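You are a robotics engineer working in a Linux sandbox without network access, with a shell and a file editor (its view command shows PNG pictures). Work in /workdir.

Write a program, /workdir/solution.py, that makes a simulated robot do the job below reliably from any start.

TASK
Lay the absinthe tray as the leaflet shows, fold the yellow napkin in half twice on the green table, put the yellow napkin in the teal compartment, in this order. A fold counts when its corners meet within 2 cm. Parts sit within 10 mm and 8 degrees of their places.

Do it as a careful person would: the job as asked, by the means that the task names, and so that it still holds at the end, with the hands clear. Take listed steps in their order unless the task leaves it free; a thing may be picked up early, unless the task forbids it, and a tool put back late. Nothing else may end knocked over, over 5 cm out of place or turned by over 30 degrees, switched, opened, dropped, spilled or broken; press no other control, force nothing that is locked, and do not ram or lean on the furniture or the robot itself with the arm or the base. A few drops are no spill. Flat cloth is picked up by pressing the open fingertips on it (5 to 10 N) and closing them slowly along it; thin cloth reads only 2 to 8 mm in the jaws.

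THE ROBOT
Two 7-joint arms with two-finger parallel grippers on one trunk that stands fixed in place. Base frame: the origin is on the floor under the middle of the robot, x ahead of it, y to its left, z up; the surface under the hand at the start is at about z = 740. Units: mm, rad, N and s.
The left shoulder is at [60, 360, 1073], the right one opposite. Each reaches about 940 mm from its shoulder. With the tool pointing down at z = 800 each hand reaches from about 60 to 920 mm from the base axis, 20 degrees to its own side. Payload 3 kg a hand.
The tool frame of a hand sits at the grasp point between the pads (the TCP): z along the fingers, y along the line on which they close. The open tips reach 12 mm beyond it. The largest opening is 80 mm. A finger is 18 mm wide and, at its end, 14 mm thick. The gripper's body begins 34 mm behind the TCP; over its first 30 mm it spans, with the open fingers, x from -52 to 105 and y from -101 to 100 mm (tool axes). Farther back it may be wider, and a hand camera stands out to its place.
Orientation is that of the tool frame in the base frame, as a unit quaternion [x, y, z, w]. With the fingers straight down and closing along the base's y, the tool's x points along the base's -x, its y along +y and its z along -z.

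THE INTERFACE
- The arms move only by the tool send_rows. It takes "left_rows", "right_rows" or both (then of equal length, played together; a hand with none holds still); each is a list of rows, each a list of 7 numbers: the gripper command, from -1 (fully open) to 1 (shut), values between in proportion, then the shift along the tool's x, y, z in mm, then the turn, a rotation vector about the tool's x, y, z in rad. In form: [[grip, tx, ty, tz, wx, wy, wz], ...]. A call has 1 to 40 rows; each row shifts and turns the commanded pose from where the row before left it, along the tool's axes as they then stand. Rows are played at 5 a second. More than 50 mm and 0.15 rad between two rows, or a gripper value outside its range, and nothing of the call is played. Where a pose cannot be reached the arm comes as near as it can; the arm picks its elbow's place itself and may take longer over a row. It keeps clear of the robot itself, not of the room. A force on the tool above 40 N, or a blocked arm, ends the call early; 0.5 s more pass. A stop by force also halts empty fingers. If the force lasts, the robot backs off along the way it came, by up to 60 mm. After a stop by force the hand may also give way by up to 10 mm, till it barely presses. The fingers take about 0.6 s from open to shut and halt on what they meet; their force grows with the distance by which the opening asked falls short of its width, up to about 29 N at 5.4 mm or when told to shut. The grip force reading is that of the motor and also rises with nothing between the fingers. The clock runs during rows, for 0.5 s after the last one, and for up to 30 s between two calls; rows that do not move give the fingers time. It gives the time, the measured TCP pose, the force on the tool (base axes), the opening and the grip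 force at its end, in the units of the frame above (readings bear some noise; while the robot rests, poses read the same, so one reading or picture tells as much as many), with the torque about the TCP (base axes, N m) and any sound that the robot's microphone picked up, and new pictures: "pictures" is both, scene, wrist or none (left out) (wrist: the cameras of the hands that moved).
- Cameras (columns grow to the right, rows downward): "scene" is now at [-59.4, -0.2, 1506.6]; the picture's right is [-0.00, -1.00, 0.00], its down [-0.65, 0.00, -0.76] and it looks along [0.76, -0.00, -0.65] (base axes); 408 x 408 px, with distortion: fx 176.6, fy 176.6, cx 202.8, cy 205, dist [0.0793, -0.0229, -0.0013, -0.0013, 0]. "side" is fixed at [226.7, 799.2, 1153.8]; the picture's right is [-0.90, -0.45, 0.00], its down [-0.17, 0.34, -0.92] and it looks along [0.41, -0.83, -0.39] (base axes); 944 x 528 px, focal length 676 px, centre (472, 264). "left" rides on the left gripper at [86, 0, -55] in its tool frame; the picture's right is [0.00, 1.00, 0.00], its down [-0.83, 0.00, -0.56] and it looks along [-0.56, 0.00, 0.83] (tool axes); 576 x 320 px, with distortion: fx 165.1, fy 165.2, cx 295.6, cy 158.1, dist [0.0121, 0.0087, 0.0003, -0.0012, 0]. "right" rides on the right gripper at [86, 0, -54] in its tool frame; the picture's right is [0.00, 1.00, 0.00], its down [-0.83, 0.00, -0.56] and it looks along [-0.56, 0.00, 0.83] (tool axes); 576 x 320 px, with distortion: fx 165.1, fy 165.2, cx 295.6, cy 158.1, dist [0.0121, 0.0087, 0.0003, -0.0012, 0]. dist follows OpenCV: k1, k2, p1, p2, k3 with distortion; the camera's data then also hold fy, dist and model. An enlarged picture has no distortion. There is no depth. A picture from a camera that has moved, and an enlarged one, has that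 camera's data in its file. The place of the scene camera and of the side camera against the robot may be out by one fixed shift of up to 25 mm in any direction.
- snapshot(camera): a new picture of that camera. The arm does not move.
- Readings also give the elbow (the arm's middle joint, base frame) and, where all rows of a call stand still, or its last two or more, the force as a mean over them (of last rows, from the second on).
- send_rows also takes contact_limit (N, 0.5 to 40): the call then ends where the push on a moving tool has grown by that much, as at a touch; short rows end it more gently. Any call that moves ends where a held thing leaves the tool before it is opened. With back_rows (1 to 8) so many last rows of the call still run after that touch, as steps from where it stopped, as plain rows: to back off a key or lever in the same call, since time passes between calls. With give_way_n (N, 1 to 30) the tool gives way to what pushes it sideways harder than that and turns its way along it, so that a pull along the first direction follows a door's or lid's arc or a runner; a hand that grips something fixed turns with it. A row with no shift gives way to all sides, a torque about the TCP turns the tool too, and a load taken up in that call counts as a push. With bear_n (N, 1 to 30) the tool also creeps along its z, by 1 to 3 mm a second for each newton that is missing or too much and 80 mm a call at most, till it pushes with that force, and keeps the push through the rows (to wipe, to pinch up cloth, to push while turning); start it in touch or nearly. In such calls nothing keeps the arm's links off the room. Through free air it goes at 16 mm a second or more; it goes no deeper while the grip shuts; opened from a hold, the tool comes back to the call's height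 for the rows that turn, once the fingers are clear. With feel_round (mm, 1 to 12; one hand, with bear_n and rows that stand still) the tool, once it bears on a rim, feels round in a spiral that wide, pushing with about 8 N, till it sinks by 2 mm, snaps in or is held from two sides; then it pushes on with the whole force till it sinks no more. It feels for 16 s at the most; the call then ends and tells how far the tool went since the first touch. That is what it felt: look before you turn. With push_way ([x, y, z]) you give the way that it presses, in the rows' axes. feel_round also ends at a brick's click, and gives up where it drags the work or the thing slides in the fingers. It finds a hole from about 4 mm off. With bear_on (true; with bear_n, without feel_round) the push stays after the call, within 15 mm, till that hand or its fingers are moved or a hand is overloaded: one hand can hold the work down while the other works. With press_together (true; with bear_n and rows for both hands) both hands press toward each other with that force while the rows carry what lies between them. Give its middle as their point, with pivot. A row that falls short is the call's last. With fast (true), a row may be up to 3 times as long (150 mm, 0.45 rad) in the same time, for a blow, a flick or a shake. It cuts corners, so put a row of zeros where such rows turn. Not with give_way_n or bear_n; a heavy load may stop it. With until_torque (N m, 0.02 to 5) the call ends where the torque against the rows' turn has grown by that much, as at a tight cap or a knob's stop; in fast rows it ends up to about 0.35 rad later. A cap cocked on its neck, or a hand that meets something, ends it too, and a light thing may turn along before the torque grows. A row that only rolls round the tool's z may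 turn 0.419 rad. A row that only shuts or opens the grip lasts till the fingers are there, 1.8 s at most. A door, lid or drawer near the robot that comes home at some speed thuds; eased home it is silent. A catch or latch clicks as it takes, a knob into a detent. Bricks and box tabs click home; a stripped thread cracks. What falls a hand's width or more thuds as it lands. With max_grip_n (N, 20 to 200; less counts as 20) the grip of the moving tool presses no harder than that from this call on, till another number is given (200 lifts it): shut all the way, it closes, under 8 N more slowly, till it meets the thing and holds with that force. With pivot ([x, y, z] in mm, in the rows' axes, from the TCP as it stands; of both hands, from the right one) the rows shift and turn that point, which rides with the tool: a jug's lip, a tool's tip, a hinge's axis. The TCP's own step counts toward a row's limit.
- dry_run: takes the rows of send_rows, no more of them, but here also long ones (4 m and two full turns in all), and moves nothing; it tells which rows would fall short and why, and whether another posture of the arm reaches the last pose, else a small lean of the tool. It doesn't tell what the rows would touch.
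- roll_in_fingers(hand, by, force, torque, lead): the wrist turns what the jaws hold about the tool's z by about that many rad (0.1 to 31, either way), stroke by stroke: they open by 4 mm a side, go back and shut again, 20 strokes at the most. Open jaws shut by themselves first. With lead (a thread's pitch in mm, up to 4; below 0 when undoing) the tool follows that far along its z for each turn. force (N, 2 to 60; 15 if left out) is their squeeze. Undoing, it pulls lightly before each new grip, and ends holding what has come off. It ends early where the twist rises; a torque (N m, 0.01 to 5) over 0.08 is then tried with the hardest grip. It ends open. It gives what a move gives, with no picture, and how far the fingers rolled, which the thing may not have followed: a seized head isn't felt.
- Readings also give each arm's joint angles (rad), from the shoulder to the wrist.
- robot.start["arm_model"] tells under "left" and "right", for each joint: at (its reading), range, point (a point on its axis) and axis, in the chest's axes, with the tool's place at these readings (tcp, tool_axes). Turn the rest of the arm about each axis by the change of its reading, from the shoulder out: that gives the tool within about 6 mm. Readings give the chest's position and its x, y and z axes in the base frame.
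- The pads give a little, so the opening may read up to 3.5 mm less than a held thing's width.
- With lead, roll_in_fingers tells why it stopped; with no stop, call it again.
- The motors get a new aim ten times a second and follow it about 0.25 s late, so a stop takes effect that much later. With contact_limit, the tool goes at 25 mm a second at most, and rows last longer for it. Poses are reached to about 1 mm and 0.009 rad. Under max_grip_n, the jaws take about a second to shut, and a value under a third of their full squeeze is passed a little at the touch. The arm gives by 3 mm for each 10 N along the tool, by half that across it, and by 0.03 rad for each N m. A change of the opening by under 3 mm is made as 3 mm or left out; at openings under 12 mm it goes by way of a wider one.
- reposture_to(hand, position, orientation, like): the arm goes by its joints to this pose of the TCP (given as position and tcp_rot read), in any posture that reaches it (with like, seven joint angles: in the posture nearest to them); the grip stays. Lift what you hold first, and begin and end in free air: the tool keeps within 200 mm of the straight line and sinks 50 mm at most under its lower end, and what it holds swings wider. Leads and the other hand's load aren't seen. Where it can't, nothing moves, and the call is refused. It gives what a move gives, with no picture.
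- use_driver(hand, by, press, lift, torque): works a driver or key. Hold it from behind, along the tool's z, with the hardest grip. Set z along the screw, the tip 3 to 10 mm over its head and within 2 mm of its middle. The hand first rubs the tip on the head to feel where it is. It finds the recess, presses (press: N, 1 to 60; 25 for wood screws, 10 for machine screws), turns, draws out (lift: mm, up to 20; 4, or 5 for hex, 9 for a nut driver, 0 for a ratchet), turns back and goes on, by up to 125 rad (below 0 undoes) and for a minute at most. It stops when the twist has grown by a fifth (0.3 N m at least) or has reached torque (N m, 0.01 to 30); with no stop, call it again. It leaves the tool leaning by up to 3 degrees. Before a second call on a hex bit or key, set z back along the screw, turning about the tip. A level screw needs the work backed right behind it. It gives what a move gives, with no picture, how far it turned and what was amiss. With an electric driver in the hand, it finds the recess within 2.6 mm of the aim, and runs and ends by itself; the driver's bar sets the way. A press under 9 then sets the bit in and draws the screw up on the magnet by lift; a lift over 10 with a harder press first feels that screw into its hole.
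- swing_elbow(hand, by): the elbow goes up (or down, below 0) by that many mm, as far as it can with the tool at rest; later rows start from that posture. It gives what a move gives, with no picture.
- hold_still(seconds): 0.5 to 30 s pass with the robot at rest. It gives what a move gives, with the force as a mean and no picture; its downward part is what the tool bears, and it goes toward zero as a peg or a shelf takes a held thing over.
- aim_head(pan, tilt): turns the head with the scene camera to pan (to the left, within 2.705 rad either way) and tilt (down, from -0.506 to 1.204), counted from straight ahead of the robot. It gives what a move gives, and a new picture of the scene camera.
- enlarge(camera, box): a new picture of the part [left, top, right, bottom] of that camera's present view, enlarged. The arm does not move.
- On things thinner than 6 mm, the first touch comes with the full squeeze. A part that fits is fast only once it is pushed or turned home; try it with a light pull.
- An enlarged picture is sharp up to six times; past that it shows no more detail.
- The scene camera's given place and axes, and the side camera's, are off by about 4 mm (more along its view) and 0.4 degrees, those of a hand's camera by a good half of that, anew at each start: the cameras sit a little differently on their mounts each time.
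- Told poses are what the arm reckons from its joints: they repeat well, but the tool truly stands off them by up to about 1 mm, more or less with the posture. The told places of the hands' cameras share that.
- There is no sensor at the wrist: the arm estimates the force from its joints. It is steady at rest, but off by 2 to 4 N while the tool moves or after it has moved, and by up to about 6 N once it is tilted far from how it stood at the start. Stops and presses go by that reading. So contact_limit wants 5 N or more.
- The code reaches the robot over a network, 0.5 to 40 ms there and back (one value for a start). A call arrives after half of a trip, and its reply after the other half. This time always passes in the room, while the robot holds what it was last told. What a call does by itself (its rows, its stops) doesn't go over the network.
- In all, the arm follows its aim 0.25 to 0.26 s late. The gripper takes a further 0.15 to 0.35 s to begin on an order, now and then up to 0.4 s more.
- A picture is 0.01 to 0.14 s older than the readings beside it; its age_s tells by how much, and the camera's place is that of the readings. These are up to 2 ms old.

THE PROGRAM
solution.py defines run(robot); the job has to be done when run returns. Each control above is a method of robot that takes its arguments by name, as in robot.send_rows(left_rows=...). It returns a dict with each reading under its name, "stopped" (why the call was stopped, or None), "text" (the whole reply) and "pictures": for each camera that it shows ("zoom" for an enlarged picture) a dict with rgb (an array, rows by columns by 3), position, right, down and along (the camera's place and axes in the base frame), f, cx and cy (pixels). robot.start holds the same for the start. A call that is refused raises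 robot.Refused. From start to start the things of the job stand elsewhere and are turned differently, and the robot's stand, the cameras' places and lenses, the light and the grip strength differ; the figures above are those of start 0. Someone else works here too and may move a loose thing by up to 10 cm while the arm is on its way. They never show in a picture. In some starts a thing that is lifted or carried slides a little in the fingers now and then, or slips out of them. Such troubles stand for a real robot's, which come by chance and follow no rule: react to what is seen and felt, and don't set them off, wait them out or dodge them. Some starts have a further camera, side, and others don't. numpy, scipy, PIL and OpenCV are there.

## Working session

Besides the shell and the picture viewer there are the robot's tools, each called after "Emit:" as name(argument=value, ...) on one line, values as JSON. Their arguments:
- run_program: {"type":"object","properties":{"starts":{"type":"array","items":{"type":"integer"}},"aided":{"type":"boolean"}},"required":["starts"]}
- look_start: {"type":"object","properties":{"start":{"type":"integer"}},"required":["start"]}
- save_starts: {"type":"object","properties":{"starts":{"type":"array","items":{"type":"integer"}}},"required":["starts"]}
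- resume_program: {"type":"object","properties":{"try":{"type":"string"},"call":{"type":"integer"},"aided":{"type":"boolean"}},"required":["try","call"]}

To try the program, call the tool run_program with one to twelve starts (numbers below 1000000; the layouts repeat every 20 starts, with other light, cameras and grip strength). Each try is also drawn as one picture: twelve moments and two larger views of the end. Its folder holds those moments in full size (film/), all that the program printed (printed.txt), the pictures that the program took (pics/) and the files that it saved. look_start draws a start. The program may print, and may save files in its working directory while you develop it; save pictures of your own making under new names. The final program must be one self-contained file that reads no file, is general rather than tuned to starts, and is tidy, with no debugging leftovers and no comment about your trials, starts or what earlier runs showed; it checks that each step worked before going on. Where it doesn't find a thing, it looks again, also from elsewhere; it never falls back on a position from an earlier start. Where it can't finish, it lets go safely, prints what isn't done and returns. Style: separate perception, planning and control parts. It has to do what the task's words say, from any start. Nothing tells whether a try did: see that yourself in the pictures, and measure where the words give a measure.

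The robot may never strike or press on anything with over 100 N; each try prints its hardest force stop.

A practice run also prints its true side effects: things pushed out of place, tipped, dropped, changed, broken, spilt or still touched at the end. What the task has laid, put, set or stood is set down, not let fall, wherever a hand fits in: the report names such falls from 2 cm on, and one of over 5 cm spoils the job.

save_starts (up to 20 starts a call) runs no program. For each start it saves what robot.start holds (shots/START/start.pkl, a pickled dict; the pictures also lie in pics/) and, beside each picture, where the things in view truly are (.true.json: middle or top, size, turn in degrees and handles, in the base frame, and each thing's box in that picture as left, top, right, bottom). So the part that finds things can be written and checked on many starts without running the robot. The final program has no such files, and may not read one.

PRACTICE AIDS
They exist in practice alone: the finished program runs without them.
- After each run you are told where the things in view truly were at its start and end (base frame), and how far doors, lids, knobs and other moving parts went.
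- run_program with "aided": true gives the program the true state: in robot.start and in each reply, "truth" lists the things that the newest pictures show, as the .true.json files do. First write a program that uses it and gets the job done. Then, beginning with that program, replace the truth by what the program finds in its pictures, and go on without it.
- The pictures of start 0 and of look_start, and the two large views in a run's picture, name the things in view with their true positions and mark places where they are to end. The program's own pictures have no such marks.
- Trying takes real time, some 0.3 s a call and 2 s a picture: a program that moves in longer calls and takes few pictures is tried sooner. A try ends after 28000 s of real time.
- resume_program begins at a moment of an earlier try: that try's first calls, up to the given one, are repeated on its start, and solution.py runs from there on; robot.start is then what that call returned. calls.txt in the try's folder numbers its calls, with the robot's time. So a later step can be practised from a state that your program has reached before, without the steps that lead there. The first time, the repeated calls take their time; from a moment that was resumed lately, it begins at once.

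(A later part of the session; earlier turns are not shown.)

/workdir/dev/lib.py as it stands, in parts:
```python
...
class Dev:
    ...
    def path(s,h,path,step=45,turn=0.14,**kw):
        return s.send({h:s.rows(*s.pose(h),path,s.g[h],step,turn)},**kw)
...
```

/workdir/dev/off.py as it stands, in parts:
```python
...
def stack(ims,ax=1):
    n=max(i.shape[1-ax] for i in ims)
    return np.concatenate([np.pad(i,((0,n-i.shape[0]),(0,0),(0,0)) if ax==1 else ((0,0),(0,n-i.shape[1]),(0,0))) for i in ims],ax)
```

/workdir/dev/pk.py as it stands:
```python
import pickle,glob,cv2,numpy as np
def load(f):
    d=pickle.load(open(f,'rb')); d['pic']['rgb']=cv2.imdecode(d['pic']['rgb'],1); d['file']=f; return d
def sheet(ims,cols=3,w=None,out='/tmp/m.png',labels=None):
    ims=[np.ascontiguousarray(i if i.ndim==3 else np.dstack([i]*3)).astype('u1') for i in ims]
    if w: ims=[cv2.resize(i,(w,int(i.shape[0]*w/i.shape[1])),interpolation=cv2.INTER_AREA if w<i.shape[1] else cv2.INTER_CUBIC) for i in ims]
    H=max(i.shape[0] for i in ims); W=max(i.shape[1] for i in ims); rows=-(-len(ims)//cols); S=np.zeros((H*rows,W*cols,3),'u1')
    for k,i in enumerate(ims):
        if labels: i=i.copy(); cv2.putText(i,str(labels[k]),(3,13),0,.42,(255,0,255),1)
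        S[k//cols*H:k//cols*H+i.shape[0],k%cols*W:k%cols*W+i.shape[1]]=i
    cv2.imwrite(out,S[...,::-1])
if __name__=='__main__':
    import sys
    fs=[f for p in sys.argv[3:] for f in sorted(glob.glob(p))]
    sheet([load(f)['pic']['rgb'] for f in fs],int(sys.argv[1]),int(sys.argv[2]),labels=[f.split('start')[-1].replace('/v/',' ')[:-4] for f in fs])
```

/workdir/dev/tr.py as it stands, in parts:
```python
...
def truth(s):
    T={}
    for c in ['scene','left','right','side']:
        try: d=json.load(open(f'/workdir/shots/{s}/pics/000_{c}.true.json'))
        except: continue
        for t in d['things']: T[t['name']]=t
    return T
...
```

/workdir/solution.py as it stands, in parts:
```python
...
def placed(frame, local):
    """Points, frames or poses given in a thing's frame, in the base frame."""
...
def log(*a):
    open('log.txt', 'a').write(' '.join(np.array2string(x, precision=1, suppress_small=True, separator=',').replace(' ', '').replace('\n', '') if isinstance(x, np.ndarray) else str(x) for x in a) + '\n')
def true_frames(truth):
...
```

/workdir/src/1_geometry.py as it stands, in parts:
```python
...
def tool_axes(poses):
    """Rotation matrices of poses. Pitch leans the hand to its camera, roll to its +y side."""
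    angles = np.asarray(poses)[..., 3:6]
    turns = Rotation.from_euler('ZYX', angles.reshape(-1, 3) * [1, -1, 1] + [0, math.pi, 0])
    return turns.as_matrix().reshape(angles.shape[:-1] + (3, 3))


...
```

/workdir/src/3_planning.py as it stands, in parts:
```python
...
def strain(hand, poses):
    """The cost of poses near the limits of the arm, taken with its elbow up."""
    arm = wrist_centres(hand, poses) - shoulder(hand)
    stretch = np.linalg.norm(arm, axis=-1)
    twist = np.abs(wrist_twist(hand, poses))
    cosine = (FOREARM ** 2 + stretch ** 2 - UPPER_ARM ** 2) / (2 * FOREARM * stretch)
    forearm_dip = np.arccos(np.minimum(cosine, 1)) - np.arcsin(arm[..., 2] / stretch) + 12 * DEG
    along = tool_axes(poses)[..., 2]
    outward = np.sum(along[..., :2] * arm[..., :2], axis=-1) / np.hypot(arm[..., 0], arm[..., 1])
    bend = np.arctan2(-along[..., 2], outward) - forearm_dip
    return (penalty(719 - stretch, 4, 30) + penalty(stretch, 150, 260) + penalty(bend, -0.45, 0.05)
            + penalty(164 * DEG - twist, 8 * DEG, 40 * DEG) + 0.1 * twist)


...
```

View /tmp/m.png

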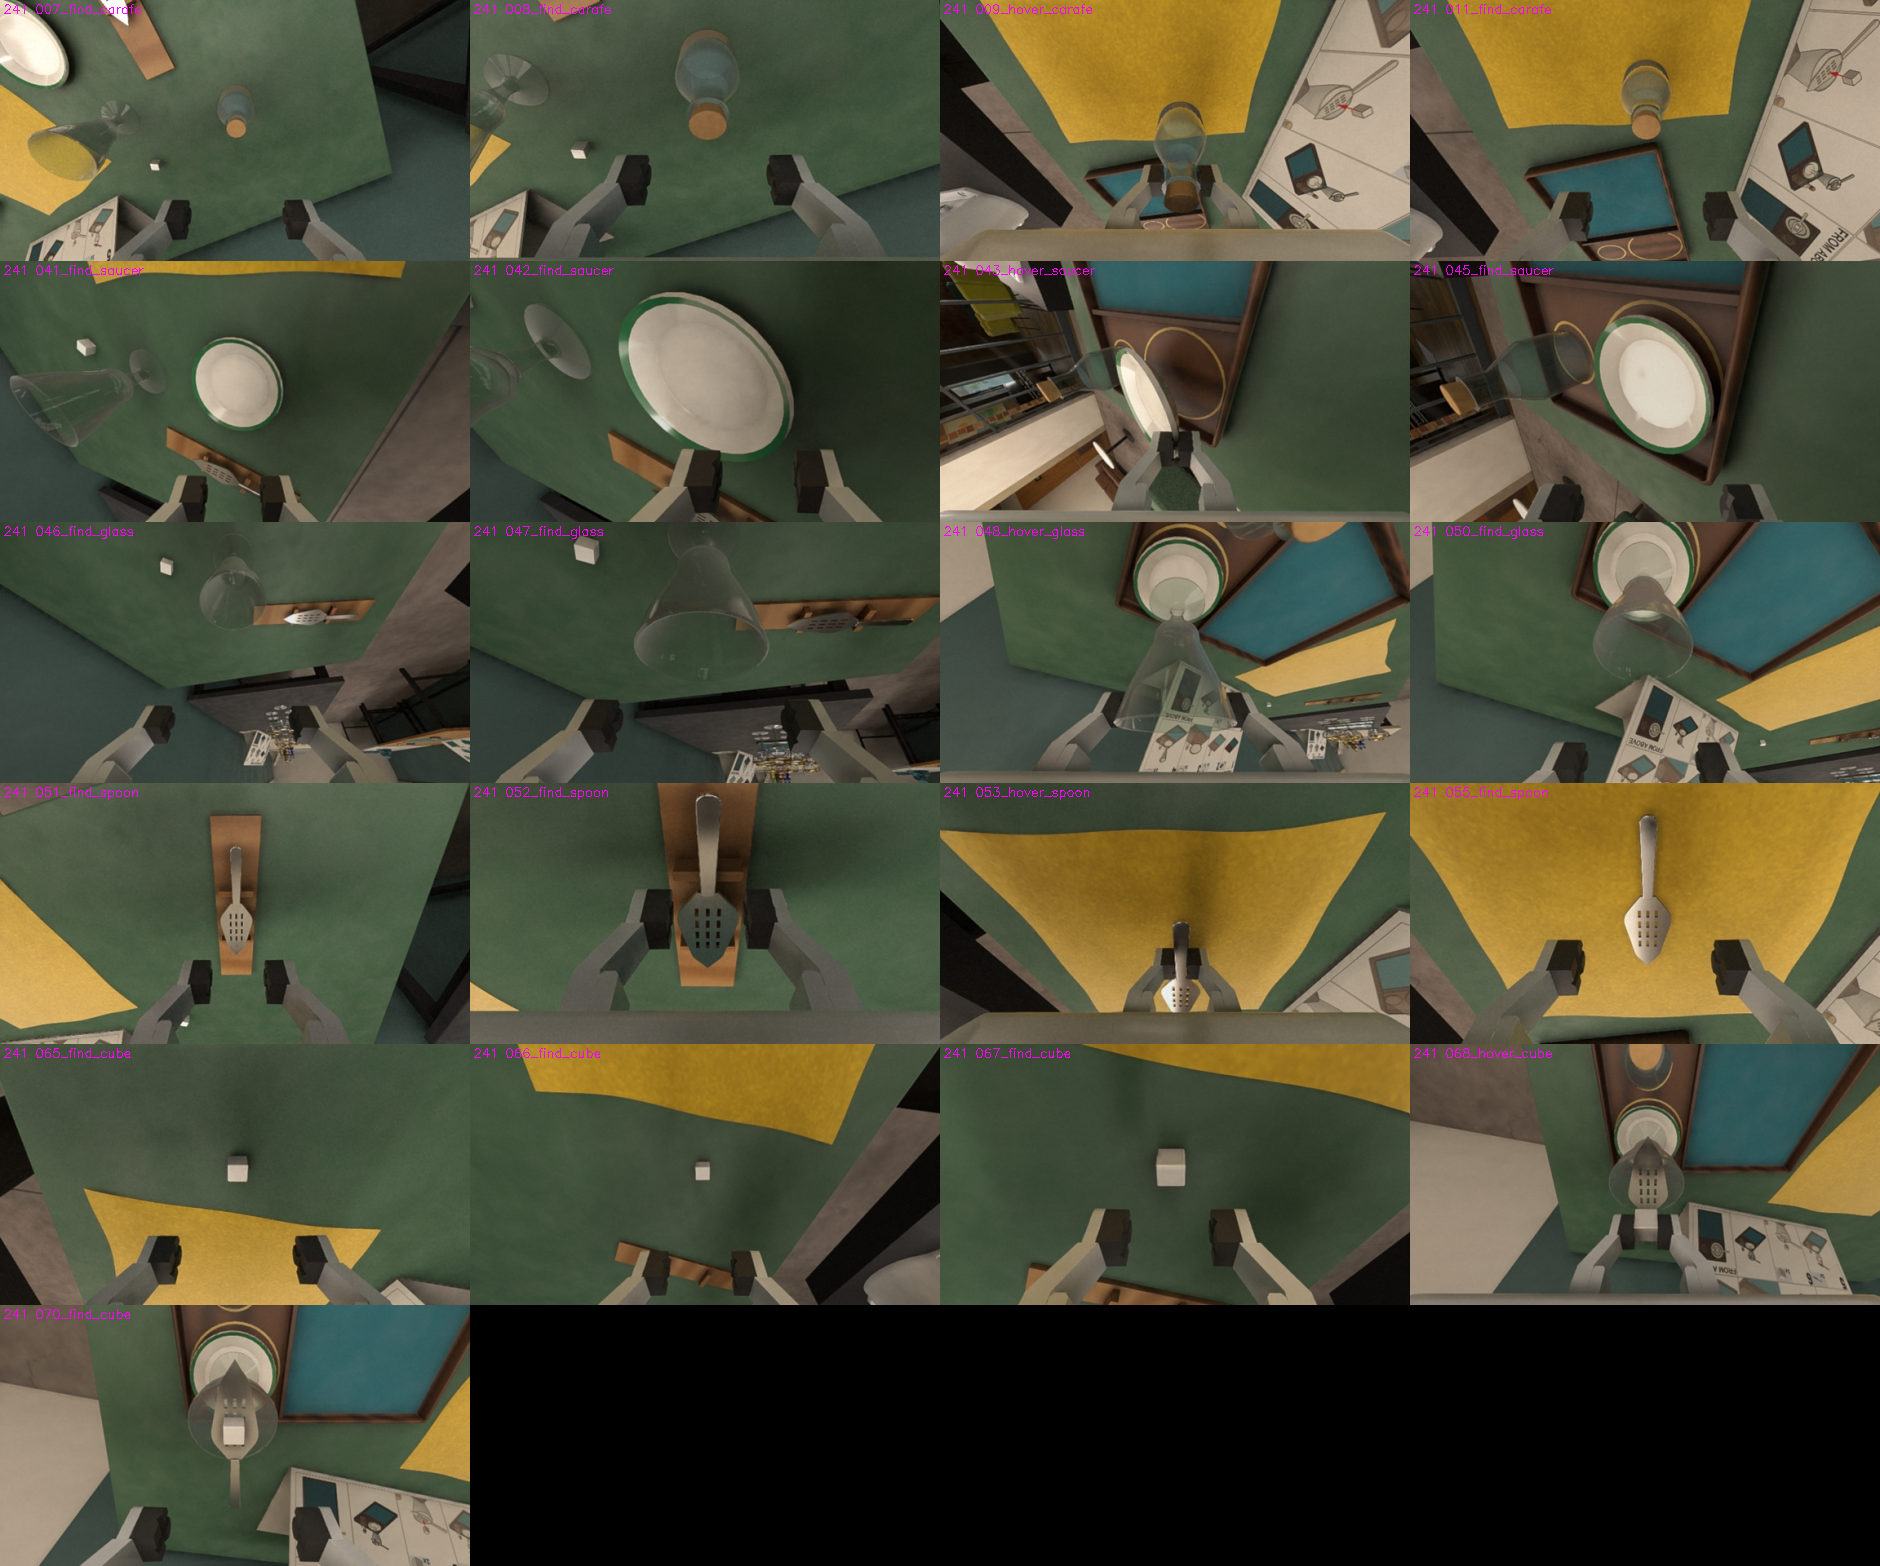

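```bash
cd /workdir && sed -i 's/penalty(stretch, 150, 260)/penalty(stretch, 218, 280)/' src/3_planning.py; grep -H MOVED runs/0[56]*/log.txt | cut -c1-150 | head -30; grep -H "^find" runs/059*/log.txt | awk -F'd ' '{split($3,a,/[][,]/); if (a[2]^2+a[3]^2>100) print}' | cut -c6-160; python3 - <<'E'
import sys; sys.path[:0]=['/workdir','/workdir/dev']
from pk import *
from solution import placed,seen_from
np.set_printoptions(precision=2,suppress=True,linewidth=200)
def samp(p,P):
    q=(np.array(P)-p['position'])@np.array([p['right'],p['down'],p['along']]).T; u=int(p['cx']+p['f']*q[0]/q[2]); v=int(p['cy']+p['f']*q[1]/q[2])
    H,W=p['rgb'].shape[:2]
    if 3<u<W-3 and 3<v<H*.55: return p['rgb'][v-1:v+2,u-1:u+2].reshape(-1,3).mean(0)
for r in sorted(glob.glob('runs/059*')):
    D=[load(f) for f in sorted(glob.glob(r+'/v/00[0-5]_survey.pkl'))]; T=D[-1]['truth']; 
    print(r, D[0]['pic']['rgb'].shape, D[0]['pic']['f'])
    for h in ('left','right'):
        out={}
        for d in D:
            if d['hand']!=h: continue
            p=d['pic']; a=p['rgb'].reshape(-1,3).astype(float); g=a[(a[:,1]>a[:,0]*1.1)&(a[:,1]>a[:,2]*1.15)]; out.setdefault('green',[]).append(np.median(g,0))
            for k,P in dict(yellow=T['napkin'].mean(0),teal=placed(T['tray'],(0,-66,6)),brown=placed(T['tray'],(-41,105,6)),cork=T['carafe'][:3]+[0,0,108],white=T['saucer'][:3]+[0,0,5],cube=T['cube'][:3]+[0,0,16],wood=placed(T['rest'],(100,0,8))).items():
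                c=samp(p,P)
                if c is not None: out.setdefault(k,[]).append(c)
        G=np.mean(out.pop('green'),0); s='  %s G %s '%(h[0],G.round())
        for k,v in out.items():
            l=np.log(np.median(v,0)/G); s+='%s %.2f %.2f %.2f | '%(k,l[0]-l[1],l[2]-l[1],l[1])
        print(s)
E
```

```text
runs/059_start242/log.txt:  MOVED glass [847.,490.,740.,-3.1] [525.,-302.,751.,2.7]
runs/059_start242/log.txt:  MOVED spoon [596.,458.,758.,-0.1] [576.,137.,741.,0.6]
runs/059_start243/log.txt:  MOVED glass [671.,218.,740.,1.2] [676.,221.,740.,1.2]
runs/059_start243/log.txt:  MOVED spoon [580.,422.,758.,0.1] [582.,166.,740.,-1.]
runs/059_start243/log.txt:  MOVED spoon [582.,166.,740.,-1.] [542.,-26.,741.,-2.]
runs/059_start252/log.txt:  MOVED saucer [345.,202.,740.,-1.6] [457.,-152.,740.,-1.1]
runs/061_start263/log.txt:  MOVED glass [671.,218.,740.,1.2] [701.,201.,721.,0.5]
runs/061_start276/log.txt:  MOVED glass [553.,250.,740.,-2.1] [570.,235.,721.,-2.4]
runs/061_start276/log.txt:  MOVED cube [411.,94.,741.,1.1] [417.,104.,740.,1.9]
runs/061_start276/log.txt:  MOVED cube [417.,104.,740.,1.9] [468.,138.,740.,2.4]
runs/062_start300/log.txt:  MOVED glass [692.,263.,740.,-3.] [772.,292.,720.,0.7]
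runs/062_start301/log.txt:  MOVED saucer [469.,252.,740.,-2.] [376.,277.,740.,-2.]
runs/062_start320/log.txt:  MOVED glass [692.,263.,740.,-3.] [703.,331.,720.,1.4]
runs/063_start304/log.txt:  MOVED leaflet [786.6,61.6,740.,0.] [801.6,61.9,740.,0.1]
runs/063_start324/log.txt:  MOVED leaflet [786.6,61.6,740.,0.] [801.6,60.9,740.,0.1]
runs/063_start344/log.txt:  MOVED leaflet [786.6,61.6,740.,0.] [801.6,60.9,740.,0.1]
059_start242/log.txt:find left glass 150 [848.,479.,740.,-3.1] d [-4.,65.,0.,0.] tilt 0
059_start242/log.txt:find left glass 300 [847.,490.,740.,-3.1] d [-1.,11.,0.,0.] tilt 0
059_start257/log.txt:find left spoon 200 [448.,-259.,740.,1.6] d [-92.,-14.1,-138.,15.] tilt 0
runs/059_start241 (320, 576, 3) 267.1
  l G [73. 89. 66.] yellow 0.46 -0.87 0.55 | white 0.28 0.17 0.79 | wood 0.54 -0.16 0.22 | cube 0.25 0.21 0.87 | cork 0.48 -0.16 0.48 | 
  r G [67. 81. 59.] yellow 0.44 -0.85 0.51 | teal -0.45 0.33 0.03 | brown 0.53 0.03 -0.27 | 
runs/059_start242 (320, 576, 3) 267.1
  l G [70. 85. 66.] white 0.29 0.16 0.87 | yellow 0.47 -1.02 0.51 | cube 0.26 0.19 0.93 | wood 0.56 -0.15 0.10 | cork 0.51 -0.22 0.40 | 
  r G [70. 85. 61.] brown 0.59 -0.01 -0.31 | yellow 0.46 -0.80 0.43 | teal -0.41 0.35 0.08 | 
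runs/059_start243 (320, 576, 3) 267.1
  l G [59. 77. 60.] yellow 0.45 -0.88 0.58 | white 0.30 0.15 0.85 | cube 0.27 0.18 0.98 | wood 0.56 -0.17 0.10 | cork 0.49 -0.20 0.48 | 
  r G [80. 95. 67.] yellow 0.46 -0.81 0.48 | brown 0.60 -0.04 -0.20 | teal -0.39 0.33 0.19 | 
runs/059_start245 (320, 576, 3) 267.1
  l G [52. 66. 49.] white 0.31 0.18 0.88 | yellow 0.49 -0.97 0.59 | cube 0.30 0.20 0.99 | wood 0.58 -0.13 0.13 | cork 0.52 -0.18 0.61 | 
  r G [61. 76. 55.] teal -0.41 0.31 0.14 | yellow 0.46 -0.83 0.51 | brown 0.56 0.05 -0.22 | 
runs/059_start246 (320, 576, 3) 267.1
  l G [69. 82. 59.] white 0.28 0.19 0.93 | yellow 0.46 -0.98 0.55 | cork 0.52 -0.18 0.37 | cube 0.28 0.20 0.92 | wood 0.59 -0.19 0.07 | 
  r G [ 83. 102.  76.] yellow 0.44 -0.72 0.51 | brown 0.58 -0.02 -0.33 | teal -0.41 0.33 -0.02 | 
runs/059_start247 (320, 576, 3) 267.1
  l G [52. 62. 43.] yellow 0.50 -1.05 0.59 | white 0.31 0.16 0.86 | brown 0.54 0.03 -0.06 | cube 0.29 0.21 0.98 | wood 0.61 -0.21 -0.00 | cork 0.53 -0.19 0.47 | 
  r G [63. 73. 48.] yellow 0.48 -0.70 0.52 | teal -0.38 0.34 0.08 | brown 0.55 0.10 -0.33 | 
runs/059_start249 (320, 576, 3) 267.1
  l G [56. 67. 45.] yellow 0.48 -0.86 0.58 | white 0.29 0.18 0.88 | cube 0.28 0.21 1.00 | cork 0.53 -0.20 0.42 | wood 0.56 -0.17 0.09 | 
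  r G [58. 70. 46.] yellow 0.48 -0.94 0.48 | brown 0.58 -0.03 -0.27 | teal -0.43 0.33 0.03 | cube 0.27 0.24 0.84 | 
runs/059_start250 (320, 576, 3) 267.1
  l G [64. 76. 52.] yellow 0.48 -0.77 0.63 | white 0.31 0.18 0.95 | cube 0.29 0.21 1.04 | wood 0.57 -0.19 0.20 | cork 0.53 -0.19 0.58 | 
  r G [73. 87. 60.] yellow 0.46 -0.97 0.41 | teal -0.40 0.32 0.19 | cube 0.25 0.25 0.85 | brown 0.50 0.07 -0.09 | 
runs/059_start251 (320, 576, 3) 267.1
  l G [77. 93. 68.] yellow 0.46 -0.83 0.48 | white 0.29 0.18 0.71 | cube 0.26 0.22 0.86 | wood 0.57 -0.13 0.05 | 
  r G [77. 91. 64.] yellow 0.46 -0.89 0.47 | teal -0.37 0.33 0.13 | brown 0.55 0.05 -0.36 | cube 0.25 0.24 0.85 | 
runs/059_start252 (320, 576, 3) 267.1
  l G [73. 86. 63.] yellow 0.46 -0.86 0.60 | cork 0.48 -0.18 0.62 | white 0.17 0.22 1.08 | cube 0.26 0.19 0.95 | wood 0.56 -0.16 0.07 | 
  r G [72. 87. 63.] yellow 0.46 -0.88 0.54 | teal -0.39 0.33 0.17 | brown 0.59 -0.01 -0.25 | cube 0.24 0.24 0.94 | 
runs/059_start257 (320, 576, 3) 267.1
  l G [68. 85. 62.] white 0.30 0.19 0.86 | yellow 0.47 -0.99 0.47 | cube 0.29 0.21 0.87 | cork 0.53 -0.18 0.23 | wood 0.56 -0.19 0.09 | 
  r G [67. 83. 60.] brown 0.57 -0.01 -0.29 | yellow 0.46 -0.75 0.35 | teal -0.44 0.34 0.04 | 
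runs/059_start259 (320, 576, 3) 267.1
  l G [68. 82. 59.] white 0.30 0.18 0.91 | yellow 0.49 -0.98 0.48 | wood 0.59 -0.14 0.10 | cork 0.54 -0.19 0.44 | cube 0.28 0.22 0.98 | 
  r G [ 86. 101.  69.] yellow 0.46 -0.85 0.41 | teal -0.36 0.31 0.16 | brown 0.55 0.05 -0.25 | 
```

```bash
cd /workdir && cat > dev/geo.py <<'E'
import sys; sys.path[:0]=['/workdir','/workdir/dev']
from pk import *
from solution import placed,seen_from,tool_axes
np.set_printoptions(precision=2,suppress=True,linewidth=200)
def proj(p,P):
    q=(np.array(P)-p['position'])@np.array([p['right'],p['down'],p['along']]).T
    return np.stack([p['cx']+p['f']*q[...,0]/q[...,2]-.5,p['cy']+p['f']*q[...,1]/q[...,2]-.5],-1).astype('f4')
def ortho(d,fr,z,hx,hy,s):
    X,Y=np.meshgrid(np.arange(-hx,hx+s/2,s),np.arange(hy,-hy-s/2,-s)); return cv2.remap(d['pic']['rgb'],proj(d['pic'],placed(fr,np.dstack([X,Y,X*0+z]))),None,cv2.INTER_CUBIC)
def grid(im,hx,hy,s,step=10):
    im=np.ascontiguousarray(im).astype('u1')
    for x in np.arange(-(hx//step)*step,hx+1,step):
        for y in np.arange(-(hy//step)*step,hy+1,step): cv2.circle(im,(int(round((x+hx)/s)),int(round((hy-y)/s))),1 if x and y else 2,(255,0,255),-1)
    return im
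E
python3 - <<'E'
import sys; sys.path[:0]=['/workdir/dev']
from geo import *
D=[load(f) for f in sorted(glob.glob('runs/059*/v/*find_spoon.pkl'))]
ims=[];A=[]
for d in D:
    fr=d['truth']['spoon']
    if fr[2]<745 and d['span']>150 and d['pose'][2]<860: A.append(ortho(d,fr,2,85,30,.125)); 
print(len(A)); ims=[grid(a,85,30,.125) for a in A[:3]]
D=[d for d in D if 750<d['truth']['spoon'][2]<765 and d['span']==150]; print(len(D))
ims.append(grid(np.mean([ortho(d,d['truth']['spoon'],2,85,30,.125) for d in D],0),85,30,.125))
sheet(ims,1)
E
```

```text
3
9
```

View /tmp/m.png

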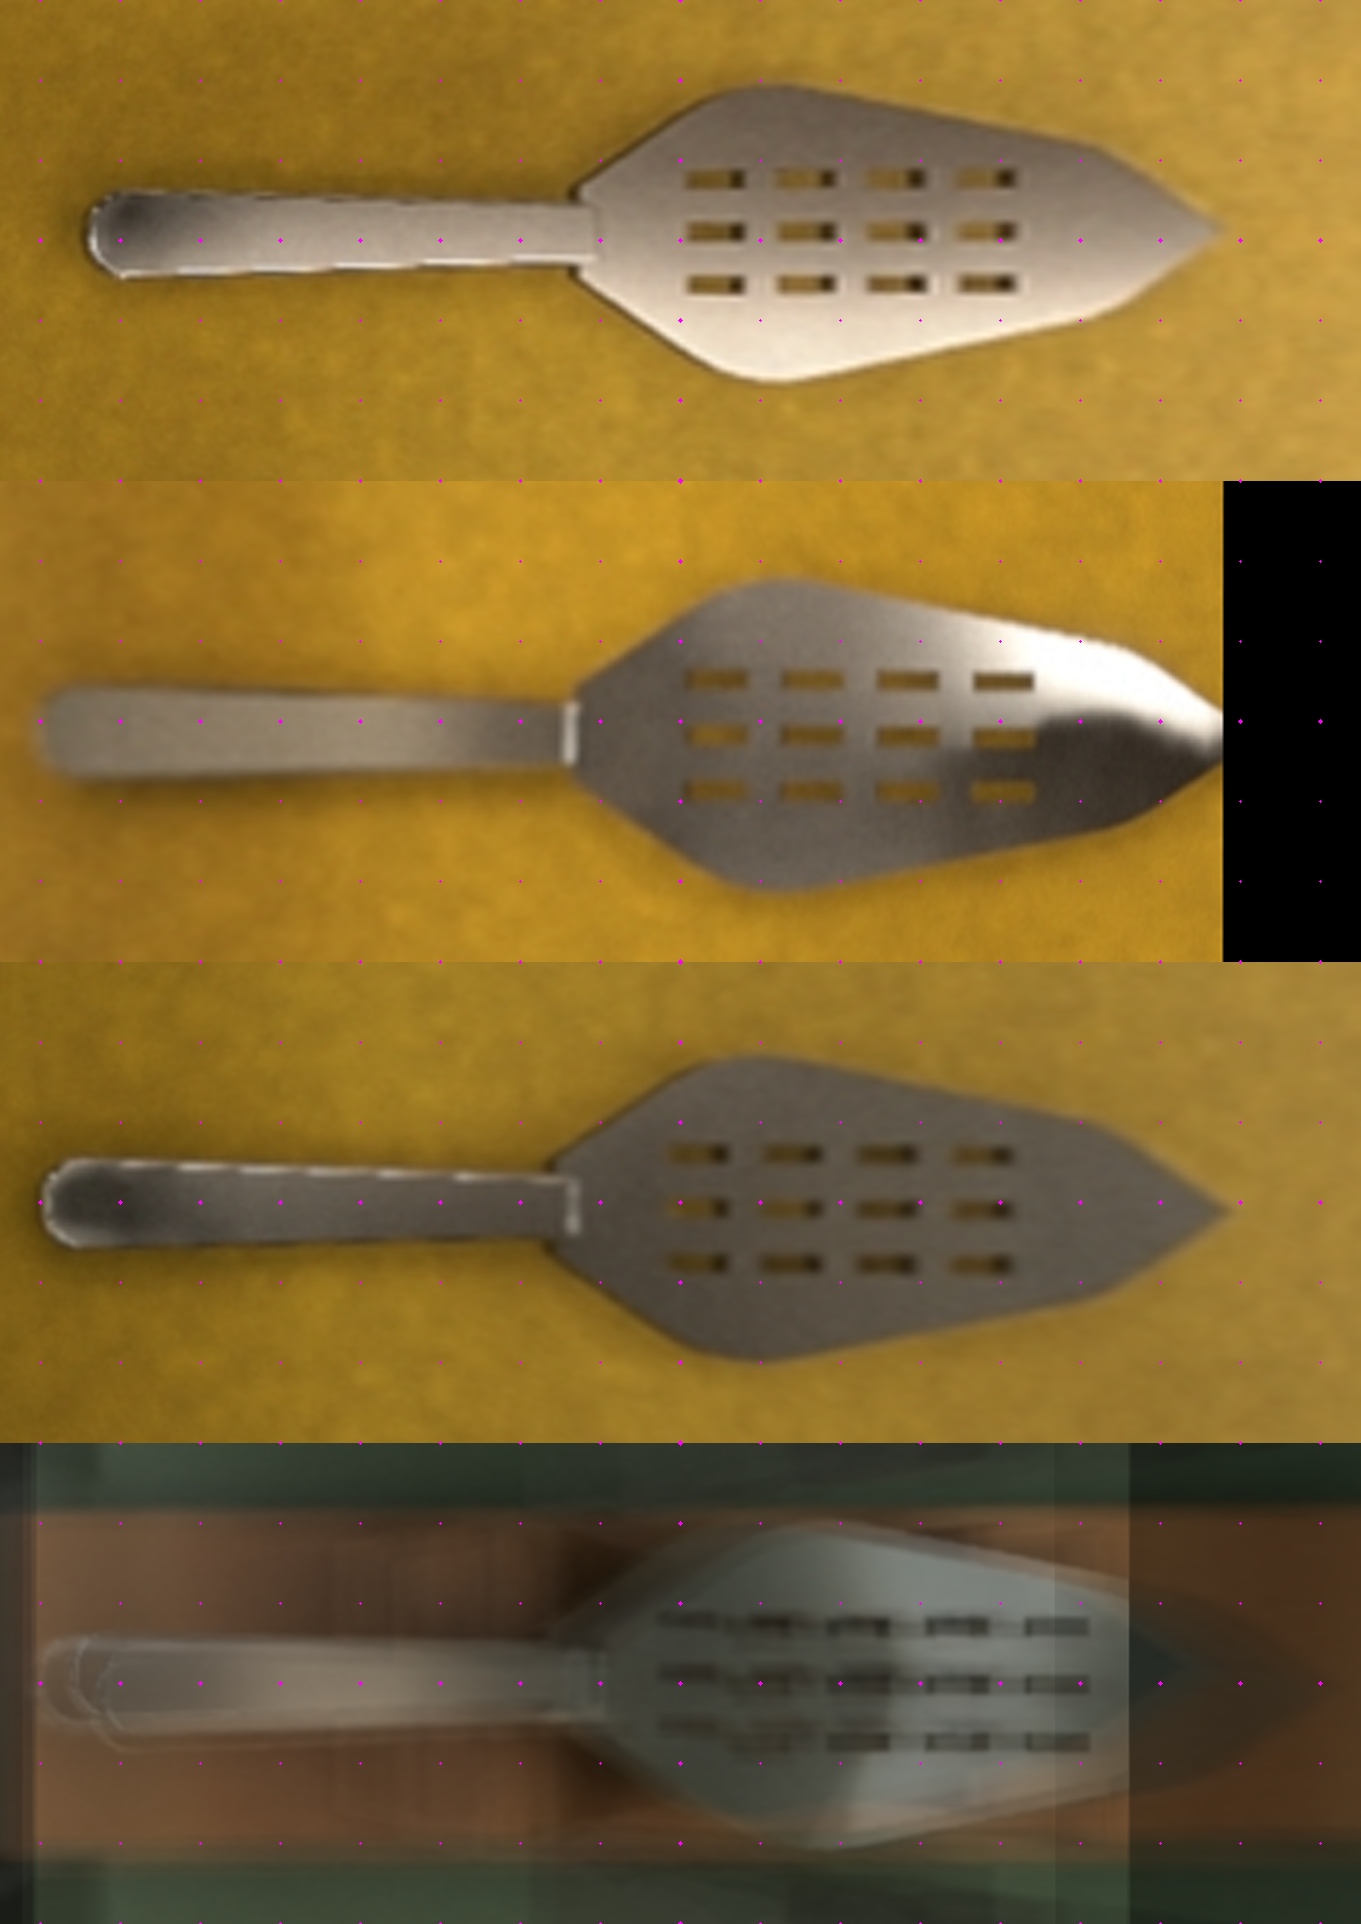

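```bash
cd /workdir && python3 - <<'E'
import sys; sys.path[:0]=['/workdir/dev']
from geo import *
ims=[]
for r in sorted(glob.glob('runs/059*'))[:6]:
    D=[load(f) for f in sorted(glob.glob(r+'/v/00[0-5]_survey.pkl'))]
    for h in ('left','right'):
        E=[d for d in D if d['hand']==h]; p=E[0]['pic']; R=tool_axes(E[0]['pose'])
        print(r,h,R.T@(p['position']-E[0]['pose'][:3]),R.T@p['along'],p['f'],p['cx'],p['cy'],[d['opening'] for d in E])
        ims.append(np.max([d['pic']['rgb'] for d in E],0)[140:300,100:480])
sheet(ims,3,640)
E
```

```text
runs/059_start241 left [ 86.19  -0.15 -53.21] [-0.56  0.    0.83] 267.1 286.9 90.5 [80.0, 80.0, 80.0]
runs/059_start241 right [ 85.75   0.47 -55.05] [-0.56  0.    0.83] 267.1 286.9 90.5 [80.0, 80.0, 80.0]
runs/059_start242 left [ 86.6    0.62 -53.67] [-0.56 -0.    0.83] 267.1 286.9 90.5 [80.1, 80.1, 80.1]
runs/059_start242 right [ 85.37   0.52 -54.92] [-0.56 -0.    0.83] 267.1 286.9 90.5 [80.1, 80.1, 80.1]
runs/059_start243 left [ 85.91   0.93 -54.  ] [-0.56 -0.    0.83] 267.1 286.9 90.5 [80.0, 80.0, 80.0]
runs/059_start243 right [ 85.86   0.77 -54.94] [-0.56 -0.    0.83] 267.1 286.9 90.5 [80.0, 80.0, 80.0]
runs/059_start245 left [ 84.98  -1.19 -54.49] [-0.56 -0.    0.83] 267.1 286.9 90.5 [80.1, 80.1, 80.1]
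runs/059_start245 right [ 85.85  -0.01 -54.76] [-0.56 -0.    0.83] 267.1 286.9 90.5 [80.1, 80.1, 80.1]
runs/059_start246 left [ 85.62  -0.63 -54.36] [-0.56 -0.    0.83] 267.1 286.9 90.5 [80.0, 80.0, 80.0]
runs/059_start246 right [ 86.26  -0.31 -54.67] [-0.56 -0.    0.83] 267.1 286.9 90.5 [80.0, 80.0, 80.0]
runs/059_start247 left [ 85.86  -1.17 -54.3 ] [-0.56  0.    0.83] 267.1 286.9 90.5 [80.0, 80.0, 80.0]
runs/059_start247 right [ 85.83  -0.16 -54.79] [-0.56  0.    0.83] 267.1 286.9 90.5 [80.0, 80.0, 80.0]
```

View /tmp/m.png

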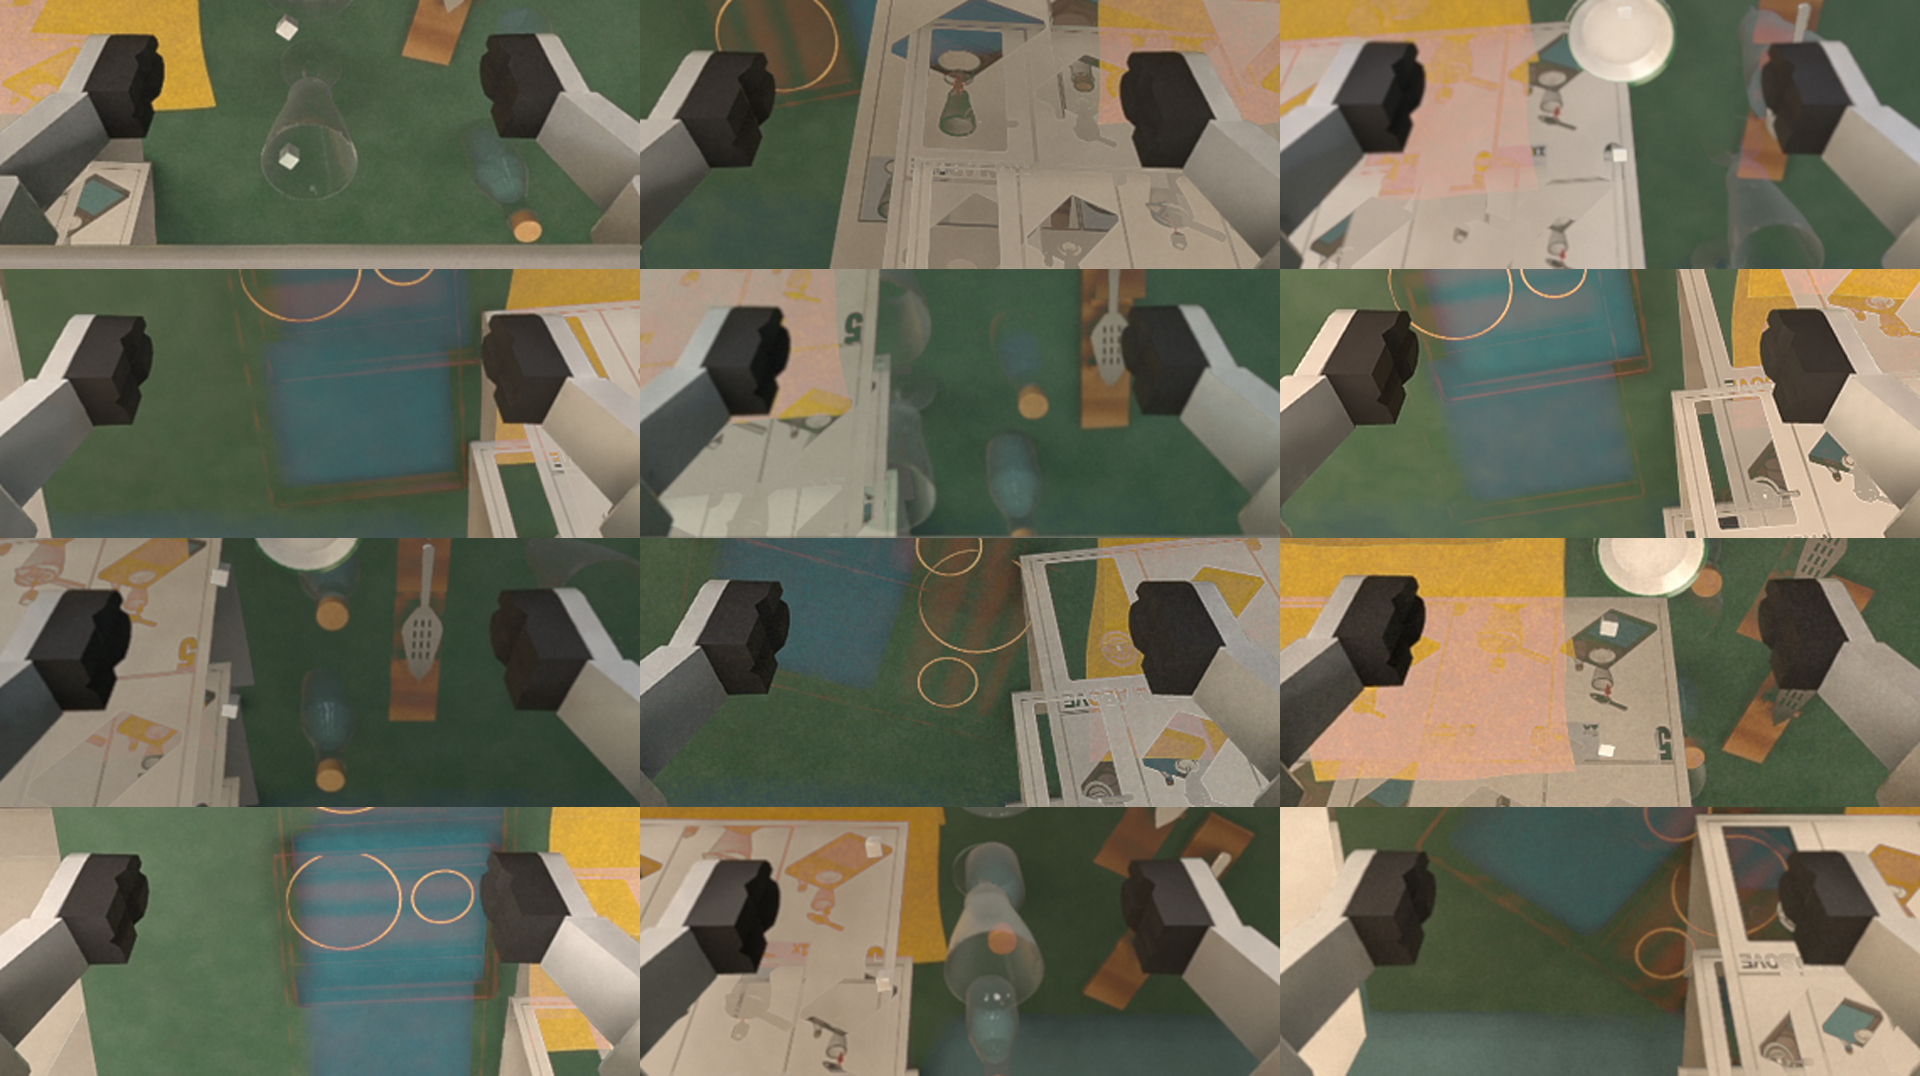

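```bash
cd /workdir && python3 - <<'E'
import sys; sys.path[:0]=['/workdir/dev']
from geo import *
ims=[]
for r,h in (('runs/059_start245','left'),('runs/059_start246','left')):
    D=[load(f) for f in sorted(glob.glob(r+'/v/00[0-5]_survey.pkl'))]; E=[d for d in D if d['hand']==h]; p=E[0]['pic']
    a=np.max([d['pic']['rgb'] for d in E],0)
    for sg in (1,-1):
        U,V=np.meshgrid(np.arange(36,76,.05),np.arange(22,62,.05)); m=np.dstack([p['cx']-.5+sg*U*p['f']/100,p['cy']-.5+V*p['f']/100]).astype('f4')
        im=(255*(cv2.remap(a,m,None,cv2.INTER_CUBIC)/255.)**.6).astype('u1')
        for u in range(40,76,5):
            for v in range(25,62,5): cv2.circle(im,(int((u-36)*20),int((v-22)*20)),3 if u%10 or v%10 else 5,(255,0,255),-1)
        ims.append(im)
sheet(ims,2)
D=[load(f) for f in sorted(glob.glob('runs/059*/v/006_head.pkl'))]
from solution import placed
ims=[]
import pickle,json
sys.path.insert(0,'/workdir'); from tr import truth; from solution import true_frames
for d in D:
    fr=d['truth']['leaflet']; Y,S=np.meshgrid(np.arange(215,-215,-1.),np.arange(310,0,-1.)); ims.append(cv2.remap(d['pic']['rgb'],proj(d['pic'],placed(fr,np.dstack([S*.5,Y,S*.866]))),None,cv2.INTER_CUBIC))
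sheet(ims,4,out='/tmp/n.png')
for k in range(20):
    T=true_frames(list(truth(k).values())); print(k,'F',T['table'][:2],'leaf',T.get('leaflet'),'tray',T['tray'][[0,1,3]],'maxx',max(T[n][0] for n in ('carafe','glass','saucer','cube','spoon')),'maxy',max(T[n][1] for n in ('carafe','glass','saucer','cube','spoon')))
E
```

```text
0 F [370.   0.] leaf [819.51  14.32 740.     0.02] tray [ 602.  -323.    -1.9] maxx 806.0 maxy 363.0
1 F [320.   0.] leaf [ 714.63 -122.95  740.     -0.05] tray [ 505.   -369.     -2.93] maxx 714.0 maxy 450.0
2 F [420.  50.] leaf None tray [ 623.   -251.      1.69] maxx 852.0 maxy 458.0
3 F [370.   0.] leaf [801.03  -2.09 740.     0.1 ] tray [ 638.   -368.      1.75] maxx 754.0 maxy 422.0
4 F [420.   0.] leaf [786.56  61.63 740.     0.03] tray [ 656.   -367.     -1.82] maxx 804.0 maxy 387.0
5 F [420.   0.] leaf None tray [ 605.  -377.    -0.3] maxx 718.0 maxy 469.0
6 F [470. 100.] leaf None tray [ 735.   -216.      1.62] maxx 834.0 maxy 492.0
7 F [370. 100.] leaf [857.51  16.68 740.    -0.02] tray [ 583.   -261.     -0.66] maxx 751.0 maxy 493.0
8 F [470. -50.] leaf None tray [ 672.   -430.     -1.48] maxx 768.0 maxy 420.0
9 F [370. -50.] leaf [ 860.51 -160.68  740.      0.02] tray [ 630.   -337.      1.57] maxx 867.0 maxy 335.0
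10 F [ 270. -100.] leaf [ 674.56 -127.37  740.      0.03] tray [ 535.   -536.     -1.41] maxx 759.0 maxy 314.0
11 F [470. -50.] leaf None tray [ 773.   -477.     -1.34] maxx 876.0 maxy 352.0
12 F [270. -50.] leaf [682.87  60.59 740.     0.09] tray [ 486.   -429.      2.27] maxx 536.0 maxy 402.0
13 F [370.   0.] leaf None tray [ 673.   -414.      1.13] maxx 788.0 maxy 437.0
14 F [ 420. -100.] leaf None tray [ 670.   -493.      2.97] maxx 777.0 maxy 344.0
15 F [470. -50.] leaf [868.63  41.05 740.    -0.05] tray [ 714.   -431.     -2.34] maxx 807.0 maxy 345.0
16 F [270.   0.] leaf [756.51  10.32 740.     0.02] tray [ 512.   -321.     -1.88] maxx 667.0 maxy 366.0
17 F [420. 100.] leaf None tray [ 659.   -206.      1.33] maxx 815.0 maxy 505.0
18 F [320.   0.] leaf [787.63  73.95 740.     0.05] tray [ 584.   -408.     -2.84] maxx 709.0 maxy 395.0
19 F [420.   0.] leaf [887.69 -71.1  740.     0.16] tray [ 637.   -381.     -0.38] maxx 810.0 maxy 485.0
```

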